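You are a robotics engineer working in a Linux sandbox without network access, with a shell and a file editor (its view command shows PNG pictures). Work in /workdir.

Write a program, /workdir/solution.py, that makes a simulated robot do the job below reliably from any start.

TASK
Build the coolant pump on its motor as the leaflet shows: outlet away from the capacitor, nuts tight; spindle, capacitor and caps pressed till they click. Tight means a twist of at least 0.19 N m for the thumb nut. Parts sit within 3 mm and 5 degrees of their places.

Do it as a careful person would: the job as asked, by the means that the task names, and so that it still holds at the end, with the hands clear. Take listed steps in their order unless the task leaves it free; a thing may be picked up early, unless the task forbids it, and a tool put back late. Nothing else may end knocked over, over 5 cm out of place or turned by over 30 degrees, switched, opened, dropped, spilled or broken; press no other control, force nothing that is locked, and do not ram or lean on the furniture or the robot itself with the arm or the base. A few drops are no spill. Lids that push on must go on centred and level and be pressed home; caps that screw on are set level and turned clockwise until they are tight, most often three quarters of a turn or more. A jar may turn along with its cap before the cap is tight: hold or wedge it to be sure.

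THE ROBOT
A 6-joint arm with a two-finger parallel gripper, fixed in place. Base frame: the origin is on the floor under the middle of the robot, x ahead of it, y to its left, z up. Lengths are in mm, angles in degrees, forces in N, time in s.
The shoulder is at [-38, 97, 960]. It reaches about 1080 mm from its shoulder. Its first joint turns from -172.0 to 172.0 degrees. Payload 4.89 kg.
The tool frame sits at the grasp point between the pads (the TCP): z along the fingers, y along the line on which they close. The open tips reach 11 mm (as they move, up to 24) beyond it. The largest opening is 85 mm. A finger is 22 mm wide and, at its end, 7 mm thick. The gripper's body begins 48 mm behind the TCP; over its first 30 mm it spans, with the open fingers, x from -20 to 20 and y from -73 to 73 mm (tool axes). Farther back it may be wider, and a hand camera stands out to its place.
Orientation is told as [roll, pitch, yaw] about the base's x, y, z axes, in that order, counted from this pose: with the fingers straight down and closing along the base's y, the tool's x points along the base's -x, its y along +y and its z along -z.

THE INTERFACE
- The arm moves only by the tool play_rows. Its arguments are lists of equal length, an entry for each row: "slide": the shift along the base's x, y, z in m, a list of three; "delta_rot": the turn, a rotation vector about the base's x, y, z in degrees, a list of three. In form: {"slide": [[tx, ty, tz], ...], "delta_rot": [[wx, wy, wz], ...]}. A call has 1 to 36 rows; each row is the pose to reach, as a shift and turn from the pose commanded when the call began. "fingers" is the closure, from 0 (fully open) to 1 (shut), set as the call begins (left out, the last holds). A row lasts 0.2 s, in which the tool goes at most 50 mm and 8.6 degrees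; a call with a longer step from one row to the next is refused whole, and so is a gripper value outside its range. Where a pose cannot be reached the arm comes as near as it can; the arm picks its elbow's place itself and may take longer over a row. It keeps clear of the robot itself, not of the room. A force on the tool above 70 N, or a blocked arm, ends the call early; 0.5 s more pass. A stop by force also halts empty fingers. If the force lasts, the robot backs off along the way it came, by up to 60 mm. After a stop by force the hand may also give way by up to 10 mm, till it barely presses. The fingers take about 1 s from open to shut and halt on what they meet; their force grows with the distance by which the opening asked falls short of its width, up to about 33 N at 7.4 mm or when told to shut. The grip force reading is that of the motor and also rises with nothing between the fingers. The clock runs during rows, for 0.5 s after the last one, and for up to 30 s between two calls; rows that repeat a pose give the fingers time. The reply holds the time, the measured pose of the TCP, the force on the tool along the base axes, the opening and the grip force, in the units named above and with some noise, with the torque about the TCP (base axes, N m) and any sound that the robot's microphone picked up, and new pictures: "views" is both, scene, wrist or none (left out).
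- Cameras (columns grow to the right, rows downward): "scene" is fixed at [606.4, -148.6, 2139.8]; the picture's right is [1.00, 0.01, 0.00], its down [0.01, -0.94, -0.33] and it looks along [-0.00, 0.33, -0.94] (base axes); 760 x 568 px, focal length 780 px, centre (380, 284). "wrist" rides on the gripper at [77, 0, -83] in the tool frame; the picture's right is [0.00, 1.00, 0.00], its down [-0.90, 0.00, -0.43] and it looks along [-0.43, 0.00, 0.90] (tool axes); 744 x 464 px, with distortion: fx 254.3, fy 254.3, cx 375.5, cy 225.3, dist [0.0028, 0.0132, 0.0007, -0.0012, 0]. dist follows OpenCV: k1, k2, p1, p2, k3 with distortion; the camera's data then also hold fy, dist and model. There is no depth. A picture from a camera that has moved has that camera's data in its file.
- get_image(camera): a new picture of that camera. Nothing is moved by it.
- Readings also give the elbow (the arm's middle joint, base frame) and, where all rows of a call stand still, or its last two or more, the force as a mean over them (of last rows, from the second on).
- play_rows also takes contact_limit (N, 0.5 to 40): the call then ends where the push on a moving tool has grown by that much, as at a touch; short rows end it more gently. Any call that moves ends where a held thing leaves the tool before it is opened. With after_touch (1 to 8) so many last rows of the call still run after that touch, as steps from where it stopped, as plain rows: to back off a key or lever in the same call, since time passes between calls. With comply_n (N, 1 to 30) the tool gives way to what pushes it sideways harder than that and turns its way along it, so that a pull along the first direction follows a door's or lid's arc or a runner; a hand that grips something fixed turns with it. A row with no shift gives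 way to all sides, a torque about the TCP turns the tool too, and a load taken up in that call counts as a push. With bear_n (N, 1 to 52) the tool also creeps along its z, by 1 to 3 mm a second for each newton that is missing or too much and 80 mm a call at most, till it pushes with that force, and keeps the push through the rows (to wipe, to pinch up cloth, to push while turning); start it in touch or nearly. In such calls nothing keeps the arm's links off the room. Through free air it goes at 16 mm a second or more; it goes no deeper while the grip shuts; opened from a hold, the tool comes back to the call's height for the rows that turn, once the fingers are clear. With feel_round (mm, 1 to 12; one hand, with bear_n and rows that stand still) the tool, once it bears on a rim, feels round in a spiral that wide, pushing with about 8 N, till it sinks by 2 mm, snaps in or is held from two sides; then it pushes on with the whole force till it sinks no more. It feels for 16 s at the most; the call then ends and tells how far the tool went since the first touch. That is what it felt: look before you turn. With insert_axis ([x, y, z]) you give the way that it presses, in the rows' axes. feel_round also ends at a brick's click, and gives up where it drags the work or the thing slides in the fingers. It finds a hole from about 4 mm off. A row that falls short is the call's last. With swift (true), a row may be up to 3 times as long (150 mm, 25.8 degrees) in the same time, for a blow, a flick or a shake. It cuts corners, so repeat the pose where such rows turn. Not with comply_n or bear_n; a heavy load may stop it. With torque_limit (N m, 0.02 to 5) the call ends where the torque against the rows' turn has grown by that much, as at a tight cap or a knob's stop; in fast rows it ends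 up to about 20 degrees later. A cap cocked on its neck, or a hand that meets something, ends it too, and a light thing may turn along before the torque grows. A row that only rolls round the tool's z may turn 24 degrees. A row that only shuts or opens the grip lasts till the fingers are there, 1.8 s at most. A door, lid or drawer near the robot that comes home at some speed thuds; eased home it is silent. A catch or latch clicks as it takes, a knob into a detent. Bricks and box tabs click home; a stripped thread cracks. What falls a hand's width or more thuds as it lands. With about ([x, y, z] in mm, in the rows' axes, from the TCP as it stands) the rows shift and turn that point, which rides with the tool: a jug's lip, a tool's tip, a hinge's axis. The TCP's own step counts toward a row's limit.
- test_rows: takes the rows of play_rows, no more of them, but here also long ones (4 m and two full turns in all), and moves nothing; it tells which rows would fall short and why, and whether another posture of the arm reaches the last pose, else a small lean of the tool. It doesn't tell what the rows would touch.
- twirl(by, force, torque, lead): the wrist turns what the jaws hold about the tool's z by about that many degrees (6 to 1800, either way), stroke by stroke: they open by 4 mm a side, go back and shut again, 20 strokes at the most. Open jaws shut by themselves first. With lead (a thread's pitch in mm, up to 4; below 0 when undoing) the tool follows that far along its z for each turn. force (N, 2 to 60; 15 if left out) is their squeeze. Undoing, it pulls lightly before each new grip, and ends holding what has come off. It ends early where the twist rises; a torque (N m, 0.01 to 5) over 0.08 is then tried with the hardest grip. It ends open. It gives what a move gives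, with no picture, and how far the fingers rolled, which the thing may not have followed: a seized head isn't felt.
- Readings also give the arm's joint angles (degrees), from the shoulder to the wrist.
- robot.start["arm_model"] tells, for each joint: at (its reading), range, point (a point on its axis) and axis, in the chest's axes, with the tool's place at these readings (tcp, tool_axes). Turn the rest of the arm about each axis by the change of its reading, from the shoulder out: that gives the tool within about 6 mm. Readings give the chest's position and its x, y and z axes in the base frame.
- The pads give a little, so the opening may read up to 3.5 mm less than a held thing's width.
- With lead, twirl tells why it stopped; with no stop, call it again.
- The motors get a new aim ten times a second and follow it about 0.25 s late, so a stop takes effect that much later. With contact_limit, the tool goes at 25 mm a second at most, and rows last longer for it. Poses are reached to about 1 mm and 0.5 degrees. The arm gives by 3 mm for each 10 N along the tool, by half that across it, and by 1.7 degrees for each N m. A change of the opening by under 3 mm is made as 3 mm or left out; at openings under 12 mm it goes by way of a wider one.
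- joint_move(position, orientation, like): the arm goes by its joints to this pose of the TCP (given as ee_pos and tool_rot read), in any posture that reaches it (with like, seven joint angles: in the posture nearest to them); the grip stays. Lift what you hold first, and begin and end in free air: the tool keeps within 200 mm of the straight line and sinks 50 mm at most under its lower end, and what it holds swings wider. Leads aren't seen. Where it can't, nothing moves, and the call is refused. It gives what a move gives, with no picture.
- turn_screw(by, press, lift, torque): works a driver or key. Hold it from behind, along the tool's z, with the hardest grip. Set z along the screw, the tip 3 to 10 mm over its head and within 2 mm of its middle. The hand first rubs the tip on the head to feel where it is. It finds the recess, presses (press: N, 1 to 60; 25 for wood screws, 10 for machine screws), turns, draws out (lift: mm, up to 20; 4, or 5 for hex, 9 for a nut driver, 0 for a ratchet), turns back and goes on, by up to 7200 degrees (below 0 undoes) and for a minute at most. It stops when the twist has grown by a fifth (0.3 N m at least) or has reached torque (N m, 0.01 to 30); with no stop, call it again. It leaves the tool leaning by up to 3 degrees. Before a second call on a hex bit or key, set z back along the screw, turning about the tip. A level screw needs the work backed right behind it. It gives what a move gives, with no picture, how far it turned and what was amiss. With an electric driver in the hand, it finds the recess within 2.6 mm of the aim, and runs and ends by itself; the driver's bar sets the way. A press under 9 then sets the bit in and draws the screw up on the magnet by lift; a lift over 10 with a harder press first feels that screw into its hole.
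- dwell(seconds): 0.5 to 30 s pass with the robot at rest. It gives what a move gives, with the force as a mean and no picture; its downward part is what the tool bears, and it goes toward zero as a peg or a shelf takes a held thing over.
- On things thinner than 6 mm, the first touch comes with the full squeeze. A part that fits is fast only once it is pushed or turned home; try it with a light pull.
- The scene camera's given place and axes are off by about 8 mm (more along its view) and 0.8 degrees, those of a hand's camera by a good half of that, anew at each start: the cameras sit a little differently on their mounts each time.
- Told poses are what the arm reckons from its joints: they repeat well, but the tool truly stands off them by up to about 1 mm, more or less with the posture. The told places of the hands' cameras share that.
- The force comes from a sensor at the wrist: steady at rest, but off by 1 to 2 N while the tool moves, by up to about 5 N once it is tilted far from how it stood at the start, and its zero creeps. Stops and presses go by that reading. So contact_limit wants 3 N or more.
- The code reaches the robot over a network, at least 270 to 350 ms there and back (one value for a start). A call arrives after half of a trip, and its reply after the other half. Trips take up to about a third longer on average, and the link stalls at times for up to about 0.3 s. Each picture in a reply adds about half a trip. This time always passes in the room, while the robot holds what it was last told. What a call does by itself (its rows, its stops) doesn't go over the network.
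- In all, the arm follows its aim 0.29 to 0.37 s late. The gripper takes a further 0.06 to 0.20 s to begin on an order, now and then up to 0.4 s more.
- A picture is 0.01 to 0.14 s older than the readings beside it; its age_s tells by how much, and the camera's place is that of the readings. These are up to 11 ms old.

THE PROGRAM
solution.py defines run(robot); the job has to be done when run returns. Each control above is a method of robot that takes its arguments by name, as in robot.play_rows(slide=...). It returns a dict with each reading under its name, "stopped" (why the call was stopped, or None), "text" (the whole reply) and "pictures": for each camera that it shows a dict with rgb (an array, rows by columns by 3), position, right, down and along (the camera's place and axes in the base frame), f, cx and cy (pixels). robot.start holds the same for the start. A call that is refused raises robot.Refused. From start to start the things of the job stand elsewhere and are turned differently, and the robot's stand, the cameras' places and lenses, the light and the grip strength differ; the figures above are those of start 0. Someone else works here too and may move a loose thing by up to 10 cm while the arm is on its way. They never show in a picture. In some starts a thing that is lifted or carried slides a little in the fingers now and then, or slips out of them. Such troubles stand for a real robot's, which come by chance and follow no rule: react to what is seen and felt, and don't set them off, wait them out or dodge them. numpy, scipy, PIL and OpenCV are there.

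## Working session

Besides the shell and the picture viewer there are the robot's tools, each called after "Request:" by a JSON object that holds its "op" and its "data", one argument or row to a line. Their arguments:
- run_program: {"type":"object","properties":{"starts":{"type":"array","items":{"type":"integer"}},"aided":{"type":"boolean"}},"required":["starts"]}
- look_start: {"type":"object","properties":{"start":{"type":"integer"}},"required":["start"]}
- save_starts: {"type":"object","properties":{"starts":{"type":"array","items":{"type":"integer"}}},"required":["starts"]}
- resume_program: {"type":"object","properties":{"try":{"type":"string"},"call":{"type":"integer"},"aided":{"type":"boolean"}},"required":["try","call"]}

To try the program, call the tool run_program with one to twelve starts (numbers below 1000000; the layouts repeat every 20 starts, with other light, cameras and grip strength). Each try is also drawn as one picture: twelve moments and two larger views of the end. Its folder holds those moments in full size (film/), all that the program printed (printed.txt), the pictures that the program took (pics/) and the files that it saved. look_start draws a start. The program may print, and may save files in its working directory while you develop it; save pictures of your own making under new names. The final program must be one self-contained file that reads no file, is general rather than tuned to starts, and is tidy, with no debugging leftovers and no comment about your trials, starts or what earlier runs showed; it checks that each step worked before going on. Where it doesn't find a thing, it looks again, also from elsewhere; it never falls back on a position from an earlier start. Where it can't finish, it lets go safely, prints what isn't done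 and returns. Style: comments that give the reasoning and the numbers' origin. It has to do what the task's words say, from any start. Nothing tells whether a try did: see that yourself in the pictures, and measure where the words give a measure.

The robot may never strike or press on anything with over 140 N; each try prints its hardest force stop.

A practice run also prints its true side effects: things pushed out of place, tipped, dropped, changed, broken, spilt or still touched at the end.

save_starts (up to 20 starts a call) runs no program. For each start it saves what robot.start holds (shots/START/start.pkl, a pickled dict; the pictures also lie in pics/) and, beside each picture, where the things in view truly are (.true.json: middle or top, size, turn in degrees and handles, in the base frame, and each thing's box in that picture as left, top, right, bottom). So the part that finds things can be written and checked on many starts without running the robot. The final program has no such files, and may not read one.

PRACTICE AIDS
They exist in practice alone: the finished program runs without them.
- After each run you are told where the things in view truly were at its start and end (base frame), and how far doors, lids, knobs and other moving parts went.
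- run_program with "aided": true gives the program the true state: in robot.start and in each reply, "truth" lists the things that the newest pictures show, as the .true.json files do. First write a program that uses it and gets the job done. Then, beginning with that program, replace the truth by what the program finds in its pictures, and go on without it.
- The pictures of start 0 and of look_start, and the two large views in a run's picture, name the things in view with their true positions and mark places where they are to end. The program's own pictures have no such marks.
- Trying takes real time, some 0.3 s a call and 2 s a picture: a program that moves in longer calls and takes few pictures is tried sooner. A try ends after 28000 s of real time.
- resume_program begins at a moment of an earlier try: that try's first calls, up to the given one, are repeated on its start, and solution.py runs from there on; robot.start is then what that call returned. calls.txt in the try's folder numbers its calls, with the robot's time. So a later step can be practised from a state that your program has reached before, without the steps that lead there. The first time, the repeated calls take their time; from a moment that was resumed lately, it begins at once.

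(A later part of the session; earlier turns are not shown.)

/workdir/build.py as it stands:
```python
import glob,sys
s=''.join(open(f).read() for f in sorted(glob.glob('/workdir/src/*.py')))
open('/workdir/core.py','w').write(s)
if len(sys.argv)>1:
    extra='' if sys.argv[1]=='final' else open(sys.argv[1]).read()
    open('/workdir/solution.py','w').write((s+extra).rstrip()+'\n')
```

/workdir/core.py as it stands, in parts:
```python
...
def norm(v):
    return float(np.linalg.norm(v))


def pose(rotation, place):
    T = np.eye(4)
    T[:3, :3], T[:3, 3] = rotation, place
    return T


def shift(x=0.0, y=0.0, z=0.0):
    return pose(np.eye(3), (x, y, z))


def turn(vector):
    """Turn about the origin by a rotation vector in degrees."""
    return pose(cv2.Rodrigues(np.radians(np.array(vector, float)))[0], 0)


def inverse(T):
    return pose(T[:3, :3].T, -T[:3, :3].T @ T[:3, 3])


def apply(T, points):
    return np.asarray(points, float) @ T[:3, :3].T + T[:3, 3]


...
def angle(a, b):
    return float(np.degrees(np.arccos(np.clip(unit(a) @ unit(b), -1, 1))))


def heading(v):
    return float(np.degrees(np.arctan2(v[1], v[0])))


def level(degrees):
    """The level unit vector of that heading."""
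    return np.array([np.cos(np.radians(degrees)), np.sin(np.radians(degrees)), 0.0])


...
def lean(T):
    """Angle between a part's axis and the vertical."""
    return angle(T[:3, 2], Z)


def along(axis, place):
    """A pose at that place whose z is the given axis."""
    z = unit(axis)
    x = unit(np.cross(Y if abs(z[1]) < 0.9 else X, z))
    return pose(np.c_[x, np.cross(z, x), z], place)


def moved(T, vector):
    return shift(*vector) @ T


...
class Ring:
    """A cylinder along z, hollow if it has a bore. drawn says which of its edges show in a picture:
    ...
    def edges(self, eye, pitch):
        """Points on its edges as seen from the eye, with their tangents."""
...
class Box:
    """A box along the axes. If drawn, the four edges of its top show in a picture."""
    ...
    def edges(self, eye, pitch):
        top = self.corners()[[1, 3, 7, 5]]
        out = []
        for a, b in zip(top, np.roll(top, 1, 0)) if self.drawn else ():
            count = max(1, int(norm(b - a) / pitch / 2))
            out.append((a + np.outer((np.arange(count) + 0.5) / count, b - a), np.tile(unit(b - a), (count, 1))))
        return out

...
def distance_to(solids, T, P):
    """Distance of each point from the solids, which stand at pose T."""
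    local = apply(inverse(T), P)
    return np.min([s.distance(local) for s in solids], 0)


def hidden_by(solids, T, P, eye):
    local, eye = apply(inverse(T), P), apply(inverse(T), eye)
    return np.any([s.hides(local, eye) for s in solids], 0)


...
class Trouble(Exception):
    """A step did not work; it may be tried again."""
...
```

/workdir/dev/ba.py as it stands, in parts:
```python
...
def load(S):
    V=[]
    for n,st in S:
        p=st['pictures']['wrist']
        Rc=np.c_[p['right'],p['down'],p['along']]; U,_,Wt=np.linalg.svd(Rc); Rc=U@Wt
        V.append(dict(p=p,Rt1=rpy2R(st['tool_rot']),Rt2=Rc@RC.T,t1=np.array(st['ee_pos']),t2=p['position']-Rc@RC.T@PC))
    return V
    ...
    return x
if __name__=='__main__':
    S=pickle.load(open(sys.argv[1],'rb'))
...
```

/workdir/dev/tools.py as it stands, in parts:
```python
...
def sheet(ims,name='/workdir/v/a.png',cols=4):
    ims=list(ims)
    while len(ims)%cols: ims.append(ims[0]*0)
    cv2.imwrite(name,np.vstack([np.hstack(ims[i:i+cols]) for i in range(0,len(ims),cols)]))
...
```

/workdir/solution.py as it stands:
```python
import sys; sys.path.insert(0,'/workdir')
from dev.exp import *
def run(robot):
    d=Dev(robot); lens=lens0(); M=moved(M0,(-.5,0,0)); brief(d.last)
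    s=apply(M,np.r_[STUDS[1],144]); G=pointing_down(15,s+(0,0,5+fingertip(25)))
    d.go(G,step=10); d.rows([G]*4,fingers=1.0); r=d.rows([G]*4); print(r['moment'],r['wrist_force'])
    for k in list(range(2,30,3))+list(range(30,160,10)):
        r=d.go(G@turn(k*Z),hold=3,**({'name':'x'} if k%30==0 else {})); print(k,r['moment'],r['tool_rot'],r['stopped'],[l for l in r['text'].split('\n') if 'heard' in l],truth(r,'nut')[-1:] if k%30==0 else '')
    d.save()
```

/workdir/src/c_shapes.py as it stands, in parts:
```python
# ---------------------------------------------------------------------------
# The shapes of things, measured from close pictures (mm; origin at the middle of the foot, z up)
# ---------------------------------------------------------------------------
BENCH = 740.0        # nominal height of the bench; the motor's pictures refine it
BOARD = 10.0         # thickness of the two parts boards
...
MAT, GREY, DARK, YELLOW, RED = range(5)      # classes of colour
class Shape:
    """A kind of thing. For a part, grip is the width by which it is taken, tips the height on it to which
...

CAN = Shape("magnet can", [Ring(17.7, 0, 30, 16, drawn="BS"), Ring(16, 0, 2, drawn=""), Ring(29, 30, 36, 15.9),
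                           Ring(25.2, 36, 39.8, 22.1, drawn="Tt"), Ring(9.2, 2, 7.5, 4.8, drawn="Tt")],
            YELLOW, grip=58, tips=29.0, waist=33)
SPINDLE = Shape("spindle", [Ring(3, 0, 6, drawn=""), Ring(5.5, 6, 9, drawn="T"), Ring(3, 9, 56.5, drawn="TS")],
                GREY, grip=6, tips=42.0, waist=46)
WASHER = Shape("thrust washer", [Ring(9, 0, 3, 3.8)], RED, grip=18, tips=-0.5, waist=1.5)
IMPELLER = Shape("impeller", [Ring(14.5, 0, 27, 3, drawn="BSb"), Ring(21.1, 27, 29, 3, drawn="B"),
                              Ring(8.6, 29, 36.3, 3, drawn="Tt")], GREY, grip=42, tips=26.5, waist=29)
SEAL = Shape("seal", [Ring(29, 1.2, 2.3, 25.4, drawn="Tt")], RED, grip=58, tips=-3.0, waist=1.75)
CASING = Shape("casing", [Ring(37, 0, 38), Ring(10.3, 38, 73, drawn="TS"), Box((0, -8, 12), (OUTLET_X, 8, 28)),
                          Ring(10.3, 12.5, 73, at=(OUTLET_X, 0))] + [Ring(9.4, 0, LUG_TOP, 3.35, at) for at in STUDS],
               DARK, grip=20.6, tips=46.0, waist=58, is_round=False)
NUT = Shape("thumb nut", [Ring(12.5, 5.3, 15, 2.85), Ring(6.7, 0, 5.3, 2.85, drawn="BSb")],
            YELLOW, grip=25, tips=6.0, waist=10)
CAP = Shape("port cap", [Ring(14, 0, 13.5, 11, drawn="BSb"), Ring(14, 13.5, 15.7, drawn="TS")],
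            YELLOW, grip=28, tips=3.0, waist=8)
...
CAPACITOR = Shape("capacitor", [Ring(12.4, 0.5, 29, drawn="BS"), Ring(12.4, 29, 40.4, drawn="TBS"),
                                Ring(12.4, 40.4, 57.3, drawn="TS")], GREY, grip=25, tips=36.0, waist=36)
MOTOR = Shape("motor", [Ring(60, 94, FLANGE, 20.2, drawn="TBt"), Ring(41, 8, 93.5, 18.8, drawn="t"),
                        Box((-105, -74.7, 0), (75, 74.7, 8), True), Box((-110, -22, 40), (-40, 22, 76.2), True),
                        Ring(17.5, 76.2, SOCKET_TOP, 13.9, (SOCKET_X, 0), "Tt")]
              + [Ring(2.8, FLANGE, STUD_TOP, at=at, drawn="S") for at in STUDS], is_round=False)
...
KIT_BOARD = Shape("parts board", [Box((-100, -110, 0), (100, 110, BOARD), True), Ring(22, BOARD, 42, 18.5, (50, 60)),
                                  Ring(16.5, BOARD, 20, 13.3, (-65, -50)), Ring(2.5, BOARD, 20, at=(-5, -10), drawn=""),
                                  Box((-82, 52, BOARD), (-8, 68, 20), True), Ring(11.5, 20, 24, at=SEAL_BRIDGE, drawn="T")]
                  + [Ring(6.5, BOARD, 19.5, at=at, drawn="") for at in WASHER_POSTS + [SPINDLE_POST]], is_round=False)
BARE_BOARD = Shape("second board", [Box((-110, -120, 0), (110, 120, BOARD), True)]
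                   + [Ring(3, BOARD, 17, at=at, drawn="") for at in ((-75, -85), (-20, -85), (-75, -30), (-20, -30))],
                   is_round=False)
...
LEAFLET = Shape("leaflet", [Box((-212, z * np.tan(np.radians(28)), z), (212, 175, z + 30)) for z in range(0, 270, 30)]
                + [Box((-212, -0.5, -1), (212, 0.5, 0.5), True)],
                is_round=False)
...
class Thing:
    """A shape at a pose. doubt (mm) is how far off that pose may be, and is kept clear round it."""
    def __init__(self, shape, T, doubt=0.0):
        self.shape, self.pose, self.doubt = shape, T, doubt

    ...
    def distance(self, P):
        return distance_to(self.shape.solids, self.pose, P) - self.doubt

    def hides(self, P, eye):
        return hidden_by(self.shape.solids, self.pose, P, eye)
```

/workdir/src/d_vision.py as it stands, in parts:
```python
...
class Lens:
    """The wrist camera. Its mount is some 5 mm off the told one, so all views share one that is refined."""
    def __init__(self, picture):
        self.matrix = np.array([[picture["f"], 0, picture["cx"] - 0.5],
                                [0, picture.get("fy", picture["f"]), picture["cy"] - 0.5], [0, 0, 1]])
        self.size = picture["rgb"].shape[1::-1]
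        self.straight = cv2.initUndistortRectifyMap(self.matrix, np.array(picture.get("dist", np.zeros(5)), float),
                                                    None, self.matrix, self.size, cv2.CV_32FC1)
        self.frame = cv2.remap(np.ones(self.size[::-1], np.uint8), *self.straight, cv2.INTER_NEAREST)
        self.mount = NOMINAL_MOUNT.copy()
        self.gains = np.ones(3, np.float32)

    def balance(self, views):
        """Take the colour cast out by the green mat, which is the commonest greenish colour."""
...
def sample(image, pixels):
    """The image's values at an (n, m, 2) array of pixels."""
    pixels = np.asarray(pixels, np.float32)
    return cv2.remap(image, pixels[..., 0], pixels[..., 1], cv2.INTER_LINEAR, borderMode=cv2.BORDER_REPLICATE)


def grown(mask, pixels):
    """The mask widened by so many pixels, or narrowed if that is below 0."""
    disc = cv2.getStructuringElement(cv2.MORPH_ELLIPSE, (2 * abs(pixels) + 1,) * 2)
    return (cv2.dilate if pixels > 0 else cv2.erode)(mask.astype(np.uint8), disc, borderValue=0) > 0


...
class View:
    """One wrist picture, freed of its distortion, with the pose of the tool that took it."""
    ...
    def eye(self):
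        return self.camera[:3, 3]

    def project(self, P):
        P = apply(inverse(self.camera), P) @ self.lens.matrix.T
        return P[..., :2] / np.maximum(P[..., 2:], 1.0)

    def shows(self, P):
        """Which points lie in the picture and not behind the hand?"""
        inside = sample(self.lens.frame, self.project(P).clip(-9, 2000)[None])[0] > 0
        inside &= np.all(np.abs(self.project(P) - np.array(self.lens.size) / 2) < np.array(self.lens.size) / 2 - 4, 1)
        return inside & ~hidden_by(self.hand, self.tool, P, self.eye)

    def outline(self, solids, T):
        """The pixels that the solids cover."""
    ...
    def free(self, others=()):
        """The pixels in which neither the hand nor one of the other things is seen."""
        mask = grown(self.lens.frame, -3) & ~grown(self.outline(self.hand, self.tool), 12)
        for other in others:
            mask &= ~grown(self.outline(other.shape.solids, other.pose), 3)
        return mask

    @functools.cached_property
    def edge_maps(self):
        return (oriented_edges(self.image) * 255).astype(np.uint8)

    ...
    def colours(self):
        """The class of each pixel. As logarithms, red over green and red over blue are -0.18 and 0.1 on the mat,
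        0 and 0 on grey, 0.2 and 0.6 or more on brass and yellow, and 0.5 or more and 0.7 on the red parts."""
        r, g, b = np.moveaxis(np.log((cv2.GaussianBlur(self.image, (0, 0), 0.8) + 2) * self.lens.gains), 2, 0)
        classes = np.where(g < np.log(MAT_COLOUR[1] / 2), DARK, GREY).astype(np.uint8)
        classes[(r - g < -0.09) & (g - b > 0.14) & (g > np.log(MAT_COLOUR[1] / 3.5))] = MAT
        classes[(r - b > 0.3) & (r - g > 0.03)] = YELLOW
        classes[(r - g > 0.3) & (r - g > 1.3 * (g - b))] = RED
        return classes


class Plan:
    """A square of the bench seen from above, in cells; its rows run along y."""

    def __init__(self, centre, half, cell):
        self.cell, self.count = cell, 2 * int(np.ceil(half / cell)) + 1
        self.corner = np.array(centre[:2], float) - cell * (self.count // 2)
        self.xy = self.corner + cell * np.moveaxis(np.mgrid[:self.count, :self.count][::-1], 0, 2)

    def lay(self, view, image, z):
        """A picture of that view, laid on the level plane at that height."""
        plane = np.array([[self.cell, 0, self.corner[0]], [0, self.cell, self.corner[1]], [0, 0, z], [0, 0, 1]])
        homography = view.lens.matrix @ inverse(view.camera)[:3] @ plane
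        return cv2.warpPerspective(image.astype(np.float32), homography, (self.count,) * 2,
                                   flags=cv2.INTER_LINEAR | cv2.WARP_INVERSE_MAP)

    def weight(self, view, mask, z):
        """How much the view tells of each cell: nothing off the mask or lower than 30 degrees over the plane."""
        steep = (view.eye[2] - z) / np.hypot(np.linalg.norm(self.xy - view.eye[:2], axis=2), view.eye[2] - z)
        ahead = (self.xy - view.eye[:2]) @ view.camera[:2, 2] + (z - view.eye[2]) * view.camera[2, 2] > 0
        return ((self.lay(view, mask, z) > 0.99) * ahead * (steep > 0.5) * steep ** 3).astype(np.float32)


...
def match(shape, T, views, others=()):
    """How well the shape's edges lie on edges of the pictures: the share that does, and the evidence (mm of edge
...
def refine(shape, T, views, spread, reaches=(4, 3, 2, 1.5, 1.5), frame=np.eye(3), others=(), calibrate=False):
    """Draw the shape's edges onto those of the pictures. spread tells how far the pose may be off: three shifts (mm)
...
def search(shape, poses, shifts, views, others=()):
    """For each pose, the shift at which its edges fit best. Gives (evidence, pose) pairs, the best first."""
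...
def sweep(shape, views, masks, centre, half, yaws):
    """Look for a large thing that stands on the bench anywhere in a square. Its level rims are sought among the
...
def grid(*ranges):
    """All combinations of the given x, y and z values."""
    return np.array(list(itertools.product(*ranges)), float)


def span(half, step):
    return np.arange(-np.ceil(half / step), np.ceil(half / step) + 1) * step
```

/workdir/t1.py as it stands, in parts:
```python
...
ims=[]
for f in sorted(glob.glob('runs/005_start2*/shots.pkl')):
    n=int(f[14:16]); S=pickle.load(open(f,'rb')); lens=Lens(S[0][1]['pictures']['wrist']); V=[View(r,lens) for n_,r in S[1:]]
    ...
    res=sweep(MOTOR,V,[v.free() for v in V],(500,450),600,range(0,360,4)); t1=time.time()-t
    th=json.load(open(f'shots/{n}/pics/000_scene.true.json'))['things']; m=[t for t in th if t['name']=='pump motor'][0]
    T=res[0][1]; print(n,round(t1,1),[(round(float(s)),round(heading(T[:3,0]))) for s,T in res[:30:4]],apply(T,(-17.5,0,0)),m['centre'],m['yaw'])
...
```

View /workdir/v/a.png

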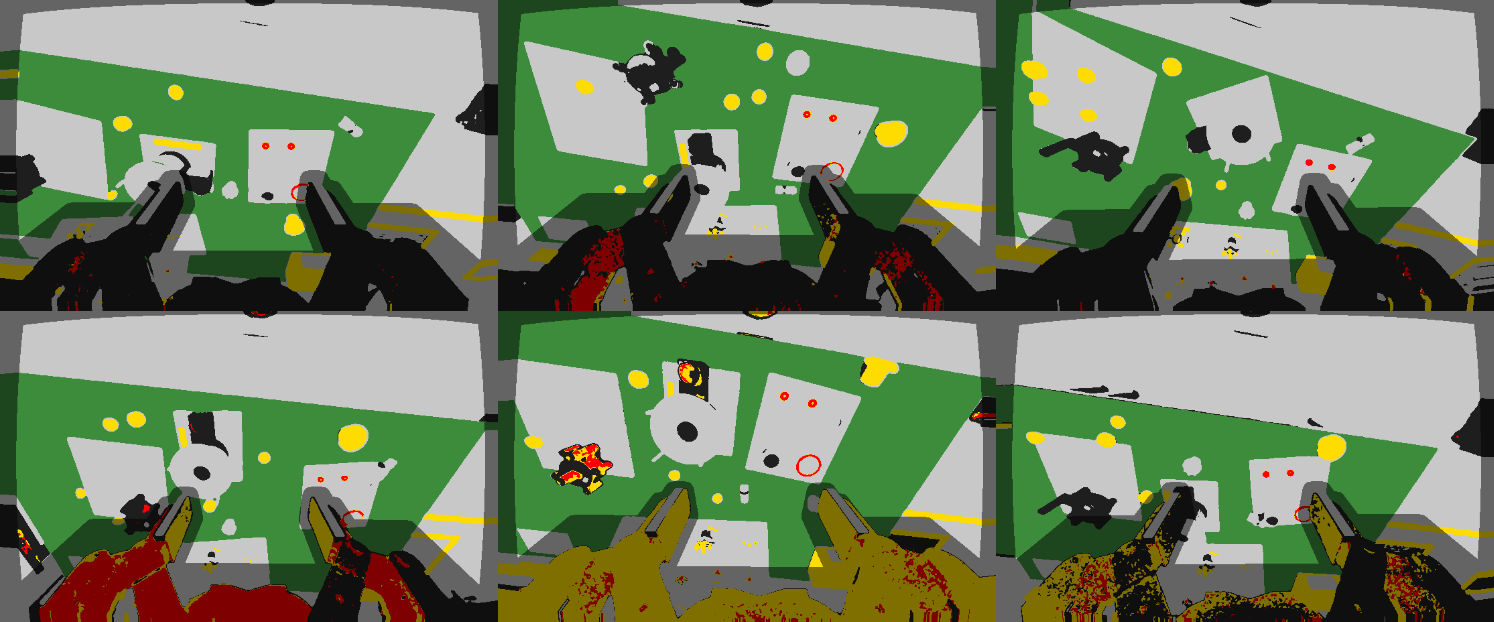

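```bash
cd /workdir; python3 - <<'E'
p='/workdir/src/d_vision.py'; s=open(p).read()
a=s.index('        """The class of each pixel.'); b=s.index('class Plan:')
s=s[:a]+'''        """The class of each pixel. As logarithms, red over green and green over blue are -0.16 and 0.25 on the mat,
        0 and 0 on grey, 0.2 and 0.4 or more on brass and yellow, 0.5 or more and 0.15 on the red parts. The 12
        that is added keeps the grain of black things from counting as colour."""
        rgb = cv2.GaussianBlur(self.image, (0, 0), 0.8) * self.lens.gains
        r, g, b = np.moveaxis(np.log(rgb + 12), 2, 0)
        classes = np.where(rgb[..., 1] < 50, DARK, GREY).astype(np.uint8)
        classes[(r - g < -0.07) & (g - b > 0.11) & (rgb[..., 1] > 28)] = MAT
        classes[(r - b > 0.27) & (r - g > 0.03) & (rgb[..., 0] > 35)] = YELLOW
        classes[(r - g > 0.27) & (r - g > 1.3 * (g - b)) & (rgb[..., 0] > 40)] = RED
        return classes


'''+s[b:]
s=s.replace('''        inside = sample(self.lens.frame, self.project(P).clip(-9, 2000)[None])[0] > 0
        inside &= np.all(np.abs(self.project(P) - np.array(self.lens.size) / 2) < np.array(self.lens.size) / 2 - 4, 1)
        return inside & ~hidden_by(self.hand, self.tool, P, self.eye)
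''','''        u, v = self.project(P).clip(0, np.array(self.lens.size) - 1).astype(int).T
        return self.lens.frame[v, u] & ~hidden_by(self.hand, self.tool, P, self.eye)
''')
s=s.replace('''self.frame = cv2.remap(np.ones(self.size[::-1], np.uint8), *self.straight, cv2.INTER_NEAREST)''','''self.frame = grown(cv2.remap(np.ones(self.size[::-1], np.uint8), *self.straight, cv2.INTER_NEAREST), -4)''')
s=s.replace("mask = grown(self.lens.frame, -3) & ~grown","mask = self.lens.frame & ~grown")
s=s.replace('''    for other in others:
        keep &= ~other.hides(world, view.eye)
''','''    for other in others:
        if other.may_hide(T[:3, 3], np.linalg.norm(P, axis=1).max(), view.eye):
            keep &= ~other.hides(world, view.eye)
''')
open(p,'w').write(s)
p='/workdir/src/c_shapes.py'; s=open(p).read()
s=s.replace('''    def hides(self, P, eye):
        return hidden_by(self.shape.solids, self.pose, P, eye)
''','''    def hides(self, P, eye):
        return hidden_by(self.shape.solids, self.pose, P, eye)

    def may_hide(self, centre, radius, eye):
        """A quick test by bounding balls: can it be in the way to anything in that ball?"""
        way = eye - centre
        nearest = centre + way * np.clip((self.middle - centre) @ way / (way @ way), 0, 1)
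        return norm(nearest - self.middle) < self.shape.radius + radius
''')
open(p,'w').write(s)
E
cat > src/e_bench.py <<'E'
# ---------------------------------------------------------------------------
# What stands where on the bench
# ---------------------------------------------------------------------------

PARTS = (CAN, SPINDLE, WASHER, IMPELLER, SEAL, CASING, NUT, CAP, CAPACITOR)
# Directions about 20 degrees apart in which a loose part's axis may point; refine does the rest.
AXES = [np.sin(np.radians(tilt)) * level(azimuth) + np.cos(np.radians(tilt)) * Z
        for tilt, count in ((0, 1), (180, 1), (90, 24), (28, 9), (53, 14), (73, 16), (107, 16), (127, 14), (152, 9))
        for azimuth in np.arange(count) * 360 / count]


def resting(shape, T, place):
    """The pose with T's orientation whose middle is over that place and whose lowest point is at its height."""
    T = pose(T[:3, :3], 0)
    return moved(T, place - np.r_[apply(T, shape.middle)[:2], apply(T, shape.hull)[:, 2].min()])


def nearest_views(views, place, others, count):
    """The views that see that place from nearest by."""
    probe = place + grid((-8, 8), (-8, 8), (0,))
    good = [view for view in views if view.shows(probe).all() and angle(view.eye - place, Z) < 65
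            and not any(other.hides(probe, view.eye).all() for other in others)]
    return sorted(good, key=lambda view: norm(view.eye - place))[:count]


def on_mat(shape, T, views, others):
    """The share of the shape's outline in which the pictures show bare mat."""
    inside = [view.colours[grown(view.outline(shape.solids, T), -1) & view.free(others)] for view in views]
    inside = np.concatenate(inside)
    return float(np.mean(inside == MAT)) if len(inside) and shape is not SEAL else 0.0


class Bench:
    def __init__(self):
        self.outline = None         # of the mat
        self.pump = self.kit = self.leaflet = None
        self.boards, self.parts = [], []

    @property
    def large(self):
        return [thing for thing in (self.pump, self.leaflet) if thing] + self.boards

    def others(self, *but):
        return [thing for thing in self.large + self.parts if thing not in but]

    def inside(self, xy):
        """How far the point lies inside the edge of the mat."""
        return cv2.pointPolygonTest(self.outline, (float(xy[0]), float(xy[1])), True)

    def heights(self, xy):
        """The heights at which the foot of a part at that place may be; by a board's edge it may lean."""
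        gaps = [board.shape.solids[0].distance(apply(inverse(board.pose), [np.r_[xy[:2], BENCH + 5]]))[0]
                for board in self.boards]
        return BENCH + (np.linspace(0, BOARD, 4) if min(gaps, default=99) < 35 else np.zeros(1))

    # -- the large things --

    def find_mat(self, views):
        plan = Plan(views[0].eye, 1200, 8)
        weights = [plan.weight(view, view.free(), BENCH) for view in views]
        mat = sum(w * plan.lay(view, view.colours == MAT, BENCH) for view, w in zip(views, weights))
        labels, count = ndimage.label(grown(grown(mat > 0.5 * sum(weights) + 1e-3, -1), 2))
        if not count:
            raise Trouble("the bench's mat is not seen")
        sizes = np.bincount(labels.ravel())[1:]
        cells = np.isin(labels, 1 + np.nonzero(sizes > 0.15 * sizes.max())[0])
        self.outline = cv2.convexHull(plan.xy[grown(cells, -1)].astype(np.float32))

    def whole(self):
        """Centre and half width of a square that holds the mat."""
        low, high = self.outline.min(0)[0], self.outline.max(0)[0]
        return (low + high) / 2, float((high - low).max() / 2)

    def find_large(self, shape, views, centre, half, others, yaws=range(0, 360, 4), reach=6):
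        """The best fit of a large thing in that square, as (share, pose)."""
        found = sweep(shape, views, [view.free(others) for view in views], centre, half, yaws)
        tried, fits = [], []
        for _, T in found:
            if len(tried) < 5 and all(angle(T[:3, 0], A[:3, 0]) > 30 or norm(T[:3, 3] - A[:3, 3]) > 40 for A in tried):
                tried.append(T)
                near = sorted(views, key=lambda view: norm(view.eye - T[:3, 3]))[:5]
                T = refine(shape, T, near, (6, 6, 0, 0, 0, 3), (reach, 0.7 * reach, 3, 2, 1.5), others=others)
                fits.append((*match(shape, T, near, others), T))
        share, _, T = max(fits, key=lambda fit: fit[0] * (fit[1] > -np.inf))
        return share, T

    def find_boards(self, views):
        self.boards, self.kit = [], None
        for shape in (KIT_BOARD, BARE_BOARD):
            share, T = self.find_large(shape, views, *self.whole(), self.large)
            if share > 0.3:
                self.boards.append(Thing(shape, T, 1.5))
                self.kit = self.boards[-1] if shape is KIT_BOARD else self.kit

    def find_leaflet(self, views, base):
        """Its foot is the one long straight border of the mat that is left, away from the bench's own edges."""
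        centre, half = self.whole()
        plan = Plan(centre, half, 8)
        inner = np.array([self.inside(xy) > 40 for xy in plan.xy.reshape(-1, 2)])
        corners = cv2.convexHull(plan.xy.reshape(-1, 2)[inner].astype(np.float32))[:, 0]
        rim = np.vstack([np.linspace(a, b, 40) for a, b in zip(corners, np.roll(corners, 1, 0))])
        masks = []
        for view in views:
            P = np.c_[rim, np.full(len(rim), BENCH)]
            P = np.vstack([P, np.c_[plan.xy.reshape(-1, 2)[inner], np.full(inner.sum(), BENCH)]])
            P = P[apply(inverse(view.camera), P)[:, 2] > 50]
            mask = cv2.fillConvexPoly(np.zeros(view.lens.frame.shape, np.uint8),
                                      cv2.convexHull(view.project(P).astype(np.int32)), 1) > 0
            masks.append(mask & view.free(self.large))
        facing = heading(centre - base[:2]) - 90
        _, T = sweep(LEAFLET, views, masks, centre, half, facing + span(60, 1.5))[0]
        self.leaflet = Thing(LEAFLET, refine(LEAFLET, T, views, (0, 4, 0, 0, 0, 1), frame=T[:3, :3]), 4.0)

    # -- the loose parts --

    def fit(self, shape, T, views, others, reach=4):
        """Refine a loose part's pose; gives it as a thing that knows how well it fits."""
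        T = refine(shape, T, views, (4, 4, 4, 10, 10, 10), (reach, 3, 2, 1.5, 1.5), others=others)
        if shape in (WASHER, SEAL) and lean(T) > 90:        # these are the same both ways up
            T = T @ shift(z=shape.height) @ turn(180 * X)
        thing = Thing(shape, T, 1.0 if norm(views[0].eye - T[:3, 3]) < 250 and len(views) > 1 else 3.0)
        thing.share, thing.evidence = match(shape, T, views, others)
        thing.evidence -= 4 * shape.radius * len(views) * on_mat(shape, T, views, others)
        return thing

    def identify(self, shapes, xy, views, others, half=14):
        """Which of the shapes lies there, and how? None if none of them fits."""
        views = nearest_views(views, np.r_[xy[:2], BENCH + 18], others, 3)
        if not views:
            return None
        others = [other for other in others if any(other.may_hide(np.r_[xy[:2], BENCH], 80, v.eye) for v in views)]
        step = norm(views[0].eye[2] - BENCH) / 170          # about a pixel and a half
        shifts = grid(span(half, step), span(half, step), self.heights(xy) - BENCH)
        place, found = np.r_[xy[:2], BENCH], []
        for shape in shapes:
            turns = [along(axis, 0) for axis in AXES] if shape.is_round else [turn(a * Z) for a in range(0, 360, 8)]
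            poses = [resting(shape, T, place) for T in turns]
            best = search(shape, poses, shifts, views[:2], others)[:10]
            best = search(shape, [T for _, T in best], grid(span(3 * step, step), span(3 * step, step), (-2, 0, 2)),
                          views, others)
            found += [self.fit(shape, T, views, others) for _, T in best[:4]]
        thing = max(found, key=lambda thing: thing.evidence)
        return thing if thing.share > 0.35 and thing.evidence > 0 else None

    def unexplained(self, views, plan):
        """For each cell, whether most views show something on it that is not known, and the votes for its colour."""
        votes, total = np.zeros((5, plan.count, plan.count)), 1e-3
        raised = np.zeros((plan.count, plan.count), bool)
        cells = np.c_[plan.xy.reshape(-1, 2), np.full(plan.count ** 2, BENCH + 5)]
        for board in self.boards:
            raised |= (distance_to(board.shape.solids[:1], board.pose, cells) < 0).reshape(raised.shape)
        for view in views:
            free = view.free([thing for thing in self.others() if thing not in self.boards])
            colours = view.colours.copy()
            for board in self.boards:
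                free &= ~grown(view.outline(board.shape.solids[1:], board.pose), 3)
                # On a grey board, a grey part shows only by its edges.
                face = view.outline([Box(board.shape.solids[0].low + BOARD * Z, board.shape.solids[0].high)], board.pose)
                edgy = grown(grown((view.edge_maps.max(0) > 130) & grown(face, -5), 4), -5)
                colours[grown(view.outline(board.shape.solids[:1], board.pose), 3) & (colours == GREY) & ~edgy] = MAT
            for z, cells in ((BENCH + 2, ~raised), (BENCH + BOARD + 2, raised)):
                weight = plan.weight(view, free, z) * cells
                total = total + weight
                votes += [weight * plan.lay(view, colours == k, z) for k in range(5)]
        return votes[1:].sum(0) > 0.7 * total, votes

    def find_parts(self, views, centre, half):
        """Add whatever else lies in that square. What fits no part is kept as something to stay clear of."""
        plan = Plan(centre, half, 2.0)
        marked, votes = self.unexplained(views, plan)
        on_bench = cv2.fillConvexPoly(np.zeros(marked.shape, np.uint8),
                                      ((self.outline - plan.corner) / plan.cell).astype(np.int32), 1)
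        marked &= grown(on_bench, -4)
        cells = np.c_[plan.xy.reshape(-1, 2), np.full(marked.size, BENCH + 5)]
        for thing in self.large:
            if thing not in self.boards:
                marked &= (thing.distance(cells) > 4).reshape(marked.shape)
        for _ in range(40):
            labels, count = ndimage.label(marked, np.ones((3, 3)))
            sizes = np.bincount(labels.ravel(), minlength=2)[1:] * plan.cell ** 2
            if sizes.max() < 50:
                break
            blob = labels == 1 + sizes.argmax()
            depth = ndimage.distance_transform_edt(blob) * plan.cell
            colour = 1 + int(votes[1:, blob & (depth >= 0.5 * depth.max())].sum(1).argmax())
            thickest = plan.xy[np.unravel_index(depth.argmax(), depth.shape)]
            around = np.linalg.norm(plan.xy - thickest, axis=2)
            middle = plan.xy[blob & (around < (22 if colour == YELLOW else 62))].mean(0)
            shapes = self.suspects(colour, sizes.max(), depth.max())
            thing = self.identify(shapes, middle, views, self.others()) if shapes else None
            if thing:
                self.parts.append(thing)
                for z in (0, 10, 20, 30):
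                    marked &= (thing.distance(cells + z * Z) > 6).reshape(marked.shape)
                marked &= around > 5
            else:
                if depth.max() > 9:
                    (x, y), radius = cv2.minEnclosingCircle(plan.xy[blob & (around < 4 * depth.max())].astype("f4"))
                    self.parts.append(Thing(Shape("something", [Ring(radius, 0, min(2 * radius, 65))]), shift(x, y, BENCH)))
                marked &= ~(blob & (around < max(4 * depth.max(), 30)))

    @staticmethod
    def suspects(colour, area, thickness):
        """The parts that a patch of that colour, area and half width can be."""
        if thickness > 55:
            return []
        if colour == RED:
            return [WASHER, SEAL]
        if colour == YELLOW:
            return [NUT, CAP] + [CAN] * bool(area > 800)
        if area > 2800:
            return [CASING, IMPELLER, CAPACITOR]
        return [IMPELLER, CAPACITOR] if thickness > 5 else [SPINDLE]


E
sed -i 's/        self.shape, self.pose, self.doubt = shape, T, doubt/        self.shape, self.pose, self.doubt = shape, T, doubt\n        self.share = self.evidence = 0.0        # how well it fitted the pictures/' src/c_shapes.py
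python3 build.py; cat > dev/survey_test.py <<'E'
from dev.tools import *
import glob,json,time
np.set_printoptions(precision=1,suppress=True,linewidth=160)
NAMES={'magnet can':CAN,'ceramic spindle':SPINDLE,'thrust washer':WASHER,'magnet impeller':IMPELLER,'casing seal':SEAL,'pump casing':CASING,'thumb nut':NUT,'port cap':CAP,'motor capacitor':CAPACITOR}
def compare(parts,th,skip=(SPINDLE,WASHER,SEAL)):
    out=[]; used=set()
    for t in th:
        sh=NAMES.get(t['name'])
        if sh is None: continue
        mid=lambda p: apply(p.pose,p.shape.middle+((17.5,0,0) if p.shape is CASING else 0))
        p=min(parts,key=lambda p:norm(mid(p)[:2]-t['centre'][:2])); d=norm(mid(p)-t['centre'])
        if d>20:
            if sh not in skip: out.append(f"MISSING {t['name']} {t['centre']} {t['tilt']}")
            continue
        used.add(id(p))
        if p.shape is not sh or d>3 or abs(lean(p.pose)-t['tilt'])>8: out.append(f"{t['name']} {t['centre']} tilt {t['tilt']} -> {p.shape.name} d={d:.1f} lean {lean(p.pose):.0f} share {p.share:.2f} ev {p.evidence:.0f}")
    out+=[f"extra {p.shape.name} {p.middle} r={p.shape.radius:.0f} {p.share:.2f} {p.evidence:.0f}" for p in parts if id(p) not in used]
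    return out
def topdown(V,b,label=''):
    plan=Plan((500,450),650,2.6); best=0; col=0
    W=[plan.weight(v,v.free(),745)**4 for v in V]; im=(sum(plan.lay(v,v.image,745)*w[...,None] for v,w in zip(V,W))/(sum(W)+1e-12)[...,None])[:,:,::-1].clip(0,255).astype('u1').copy()
    px=lambda P:((P[:,:2]-plan.corner)/plan.cell).round().astype('i4')
    cv2.polylines(im,[px(b.outline[:,0])],True,(255,255,0),1)
    for t in b.others():
        for s in t.shape.solids[:3]: cv2.polylines(im,[cv2.convexHull(px(apply(t.pose,s.corners())))],True,(255,0,255) if t.shape.name!='something' else (0,0,255),1)
    im=im[::-1].copy(); cv2.putText(im,str(label),(3,14),0,.5,(0,0,255),1); return im
if __name__=='__main__':
    ims=[]
    for f in sorted(glob.glob('runs/005_start2*/shots.pkl')):
        n=int(f[14:16])
        if sys.argv[1:] and str(n) not in sys.argv[1:]: continue
        S=pickle.load(open(f,'rb')); lens=Lens(S[0][1]['pictures']['wrist']); V=[View(r,lens) for n_,r in S[1:]]
        lens.balance(V); t=time.time(); b=Bench(); b.find_mat(V)
        share,T=b.find_large(MOTOR,V,*b.whole(),[])
        T=refine(MOTOR,T,V,(8,8,2,.5,.5,3),reaches=(6,5,4,3,2,1.5),calibrate=True); b.pump=Thing(MOTOR,T,1); t1=time.time()-t
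        b.find_boards(V); t2=time.time()-t; b.find_leaflet(V,np.array([60,0])); t3=time.time()-t; b.find_parts(V,*b.whole())
        th=json.load(open(f'shots/{n}/pics/000_scene.true.json'))['things']
        print(n,np.array([t1,t2,t3,time.time()-t]),'share',round(share,2),len(b.boards)); print('\n'.join('    '+x for x in compare(b.parts,th)))
        ims.append(topdown(V,b,n))
    sheet(ims,cols=3)
E
python3 -m dev.survey_test
```

```text
20 [ 2.2  4.6  5.1 49.7] share 0.52 2
    magnet can [450.0, 734.0, 760.0] tilt 0 -> port cap d=6.6 lean 153 share 0.42 ev 15
    casing seal [371.0, 646.0, 762.0] tilt 0 -> seal d=4.9 lean 6 share 0.61 ev 187
    port cap [818.0, 49.0, 754.0] tilt 33 -> port cap d=0.8 lean 152 share 0.57 ev 117
    extra something [520.7 989.7 772.5] r=123 0.00 0
    extra something [1179.4  320.8  772.5] r=65 0.00 0
    extra capacitor [950.7 140.1 766.4] r=31 0.72 19
    extra port cap [459.6 752.2 761.7] r=16 0.52 41
    extra capacitor [1221.8  283.6  767. ] r=31 0.67 18
    extra port cap [459.6 751.6 749.8] r=16 0.49 16
    extra something [1064.8  144.8  757.4] r=25 0.00 0
    extra impeller [952.4 156.2 766.7] r=24 0.68 24
    extra capacitor [956.3 127.9 750.7] r=31 0.70 9
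    extra port cap [447.  743.9 760.1] r=16 0.46 20
    extra port cap [449.2 750.8 752.2] r=16 0.66 33
    extra capacitor [956.2 129.7 752.5] r=31 0.74 7
    extra port cap [450.6 755.1 762.4] r=16 0.55 25
    extra spindle [1204.1  146.3  742.7] r=28 0.56 36
    extra spindle [1239.5  279.8  753. ] r=28 0.78 18
    extra thumb nut [461.9 758.5 753. ] r=15 0.84 13
    extra spindle [919.8 190.8 764. ] r=28 0.77 34
    extra spindle [1112.6   56.   760.5] r=28 0.48 12
    extra port cap [452.5 757.6 761.1] r=16 0.55 16
21 [ 2.   4.2  4.6 24.4] share 0.38 2
    casing seal [279.0, 640.0, 762.0] tilt 0 -> seal d=3.8 lean 3 share 0.58 ev 163
    extra something [379.4 978.7 772.5] r=113 0.00 0
    extra capacitor [1107.8  322.2  768.7] r=31 0.43 7
    extra something [1077.1  342.6  772.5] r=93 0.00 0
22 [ 2.   4.2  4.6 32.1] share 0.34 2
    casing seal [234.0, 779.0, 762.0] tilt 0 -> capacitor d=11.5 lean 88 share 0.42 ev 8
    extra something [1041.9  446.9  772.5] r=95 0.00 0
    extra port cap [ 332.7 1042.1  746.8] r=16 0.58 85
    extra port cap [ 409.8 1081.6  756.7] r=16 0.65 58
    extra something [ 371.8 1067.8  772.5] r=96 0.00 0
    extra capacitor [ 275.4 1066.5  760.8] r=31 0.52 47
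    extra thrust washer [243.2 806.3 757.3] r=9 0.55 42
    extra spindle [697.2 344.8 763.4] r=28 0.77 49
    extra seal [235.2 779.  760.2] r=29 0.66 240
23 [ 1.8  3.7  4.1 37.2] share 0.37 2
    thumb nut [860.0, 345.0, 752.0] tilt 54 -> port cap d=2.5 lean 120 share 0.56 ev 76
    thumb nut [400.0, 457.0, 747.0] tilt 0 -> thumb nut d=1.3 lean 9 share 0.72 ev 151
    thumb nut [850.0, 225.0, 751.0] tilt 55 -> thumb nut d=6.5 lean 13 share 0.48 ev 31
    extra something [ 451.5 1052.4  772.5] r=115 0.00 0
    extra impeller [1155.1  423.6  762.6] r=24 0.54 32
    extra something [1141.1  404.4  772.5] r=84 0.00 0
    extra impeller [1139.8  483.2  762.6] r=24 0.62 31
    extra impeller [798.2 390.9 767. ] r=24 0.68 25
    extra impeller [798.1 390.8 767. ] r=24 0.68 25
    extra spindle [813.1 393.  773. ] r=28 0.55 8
    extra spindle [307.5 768.4 755. ] r=28 0.50 6
    extra spindle [812.3 383.5 772.3] r=28 0.54 7
    extra spindle [815.1 402.6 755.5] r=28 0.44 1
    extra spindle [1076.9  446.7  745.1] r=28 0.56 16
    extra spindle [306.4 768.2 752.3] r=28 0.52 6
    extra spindle [779.3 340.3 766. ] r=28 0.69 33
25 [ 1.7  3.6  4.  47.2] share 0.58 2
    magnet can [113.0, 450.0, 763.0] tilt 69 -> magnet can d=7.8 lean 70 share 0.64 ev 461
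    magnet impeller [351.0, 661.0, 758.0] tilt 0 -> impeller d=6.1 lean 2 share 0.84 ev 220
    casing seal [310.0, 550.0, 762.0] tilt 0 -> impeller d=15.0 lean 97 share 0.41 ev 4
    pump casing [725.0, 231.0, 787.0] tilt 0 -> casing d=3.7 lean 1 share 0.71 ev 1022
    MISSING thumb nut [654.0, -53.0, 747.0] 0
    thumb nut [553.0, 497.0, 747.0] tilt 0 -> thumb nut d=3.9 lean 11 share 0.91 ev 229
    thumb nut [777.0, 128.0, 757.0] tilt 0 -> thumb nut d=4.8 lean 32 share 0.69 ev 64
    thumb nut [593.0, 378.0, 747.0] tilt 0 -> thumb nut d=4.6 lean 1 share 0.84 ev 206
    MISSING port cap [705.0, 14.0, 754.0] 28
    port cap [488.0, 185.0, 748.0] tilt 0 -> port cap d=7.0 lean 1 share 0.78 ev 182
    motor capacitor [482.0, 523.0, 752.0] tilt 90 -> capacitor d=3.7 lean 88 share 0.48 ev 48
    extra something [403.6 953.3 772.5] r=120 0.00 0
    extra capacitor [1094.4  346.   764.1] r=31 0.41 7
    extra something [1104.7  311.6  772.5] r=92 0.00 0
    extra thumb nut [781.3 127.5 750.7] r=15 0.79 133
    extra capacitor [780.1 222.6 762.2] r=31 0.74 19
    extra impeller [772.1 233.2 760.3] r=24 0.52 10
    extra capacitor [773.4 268.4 755.4] r=31 0.45 13
    extra thumb nut [782.9 127.  751.2] r=15 0.69 78
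    extra port cap [ 81.6 455.  757.7] r=16 0.68 93
    extra impeller [725.1 200.2 764.6] r=24 0.77 33
    extra spindle [337.5 666.  761.7] r=28 0.81 51
    extra spindle [280.5 224.7 770.6] r=28 0.55 37
    extra spindle [791.5 211.4 768. ] r=28 0.85 28
    extra port cap [ 99.6 464.9 755.4] r=16 0.66 76
    extra thumb nut [785.4 126.2 750.6] r=15 0.76 38
    extra spindle [693.3 204.6 768.1] r=28 0.79 47
    extra spindle [ 73.9 453.5 750.9] r=28 0.56 25
    extra spindle [738.4 182.4 752.2] r=28 0.67 11
    extra thumb nut [783.1 126.2 752.2] r=15 0.65 56
    extra spindle [801.  205.9 759.9] r=28 0.88 41
    extra spindle [293.9 228.5 759.6] r=28 0.46 16
26 [ 1.8  3.7  4.1 38.9] share 0.52 2
    extra something [ 524.5 1052.   772.5] r=113 0.00 0
    extra impeller [1186.5  432.8  762.1] r=24 0.50 25
    extra impeller [1200.9  364.1  760.8] r=24 0.41 3
    extra impeller [1170.1  454.4  759.7] r=24 0.55 32
    extra impeller [1244.7  378.4  759.6] r=24 0.42 4
    extra impeller [1184.9  430.1  764.1] r=24 0.50 23
    extra impeller [1208.9  419.1  757.9] r=24 0.42 4
    extra capacitor [862.4 325.3 761.2] r=31 0.58 28
    extra spindle [871.2 346.8 747.9] r=28 0.48 4
    extra impeller [1223.5  355.4  757.9] r=24 0.47 27
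    extra spindle [855.5 277.8 765.5] r=28 0.73 63
    extra spindle [880.2 311.4 765.1] r=28 0.89 51
    extra spindle [1167.5  381.6  750.8] r=28 0.52 12
    extra spindle [875.2 316.8 764.3] r=28 0.90 34
    extra spindle [479.5 643.6 756.8] r=28 0.53 18
27 [ 1.9  4.   4.4 47.4] share 0.62 2
    extra something [ 448.2 1113.7  772.5] r=107 0.00 0
    extra impeller [1138.4  506.2  762.7] r=24 0.58 25
    extra impeller [1165.3  453.3  761.9] r=24 0.46 16
    extra impeller [1099.   522.9  761.5] r=24 0.54 41
    extra impeller [1139.2  476.   764.7] r=24 0.48 18
    extra impeller [1121.   495.9  764.2] r=24 0.45 7
    extra impeller [1157.6  451.4  766.8] r=24 0.50 26
    extra impeller [1068.1  495.6  761.8] r=24 0.46 16
    extra capacitor [1173.1  450.9  762.4] r=31 0.64 35
    extra impeller [1106.   458.8  760.9] r=24 0.41 4
    extra capacitor [751.8 509.1 757.6] r=31 0.73 15
    extra capacitor [1160.3  432.9  757.9] r=31 0.50 20
    extra capacitor [1121.6  528.8  759.3] r=31 0.62 39
    extra capacitor [1121.4  529.1  760. ] r=31 0.62 39
    extra impeller [364.5 786.  755.8] r=24 0.43 20
    extra capacitor [1122.8  530.1  759.4] r=31 0.64 40
    extra capacitor [1181.6  430.   740.6] r=31 0.55 40
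    extra impeller [1138.   563.5  757.8] r=24 0.54 7
    extra capacitor [1166.8  468.6  761.9] r=31 0.85 40
    extra capacitor [743.7 512.4 760.7] r=31 0.63 18
    extra spindle [773.  510.8 752.3] r=28 0.70 8
    extra spindle [1119.6  413.   760.7] r=28 0.57 23
    extra spindle [746.4 425.  766. ] r=28 0.68 50
    extra spindle [652.  627.6 767.5] r=28 0.62 46
28 [ 1.8  3.8  4.2 30.4] share 0.41 2
    casing seal [368.0, 658.0, 762.0] tilt 0 -> seal d=2.1 lean 25 share 0.48 ev 64
    thumb nut [654.0, 362.0, 747.0] tilt 0 -> thumb nut d=0.9 lean 8 share 0.81 ev 190
    extra something [450.8 981.8 772.5] r=116 0.00 0
    extra something [1145.7  344.3  772.5] r=93 0.00 0
    extra capacitor [367.  658.8 749.2] r=31 0.41 3
    extra seal [389.7 697.8 760.8] r=29 0.50 46
    extra spindle [860.   65.2 761.6] r=28 0.58 22
    extra spindle [835.4  19.3 758.9] r=28 0.68 37
    extra seal [389.6 698.8 756.9] r=29 0.78 40
29 [ 1.9  4.1  4.5 35.8] share 0.34 2
    casing seal [310.0, 734.0, 762.0] tilt 0 -> seal d=3.5 lean 2 share 0.60 ev 188
    thumb nut [847.0, 309.0, 757.0] tilt 0 -> thumb nut d=2.7 lean 34 share 0.60 ev 86
    extra something [ 419.5 1089.5  772.5] r=116 0.00 0
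    extra impeller [1122.6  460.3  761. ] r=24 0.54 52
    extra impeller [1093.5  468.9  759.3] r=24 0.43 14
    extra something [1107.5  440.1  772.5] r=89 0.00 0
    extra impeller [1075.9  502.   760.5] r=24 0.92 47
    extra spindle [771.6 414.8 763.8] r=28 0.80 31
    extra capacitor [1093.   501.4  758. ] r=31 0.90 34
    extra spindle [740.3 456.  762.9] r=28 0.85 46
    extra spindle [1042.5  481.8  742.4] r=28 0.57 23
    extra spindle [761.7 377.3 765.1] r=28 0.68 54
    extra spindle [777.4 411.2 762.8] r=28 0.82 40
    extra spindle [770.4 363.8 749.5] r=28 0.54 3
```

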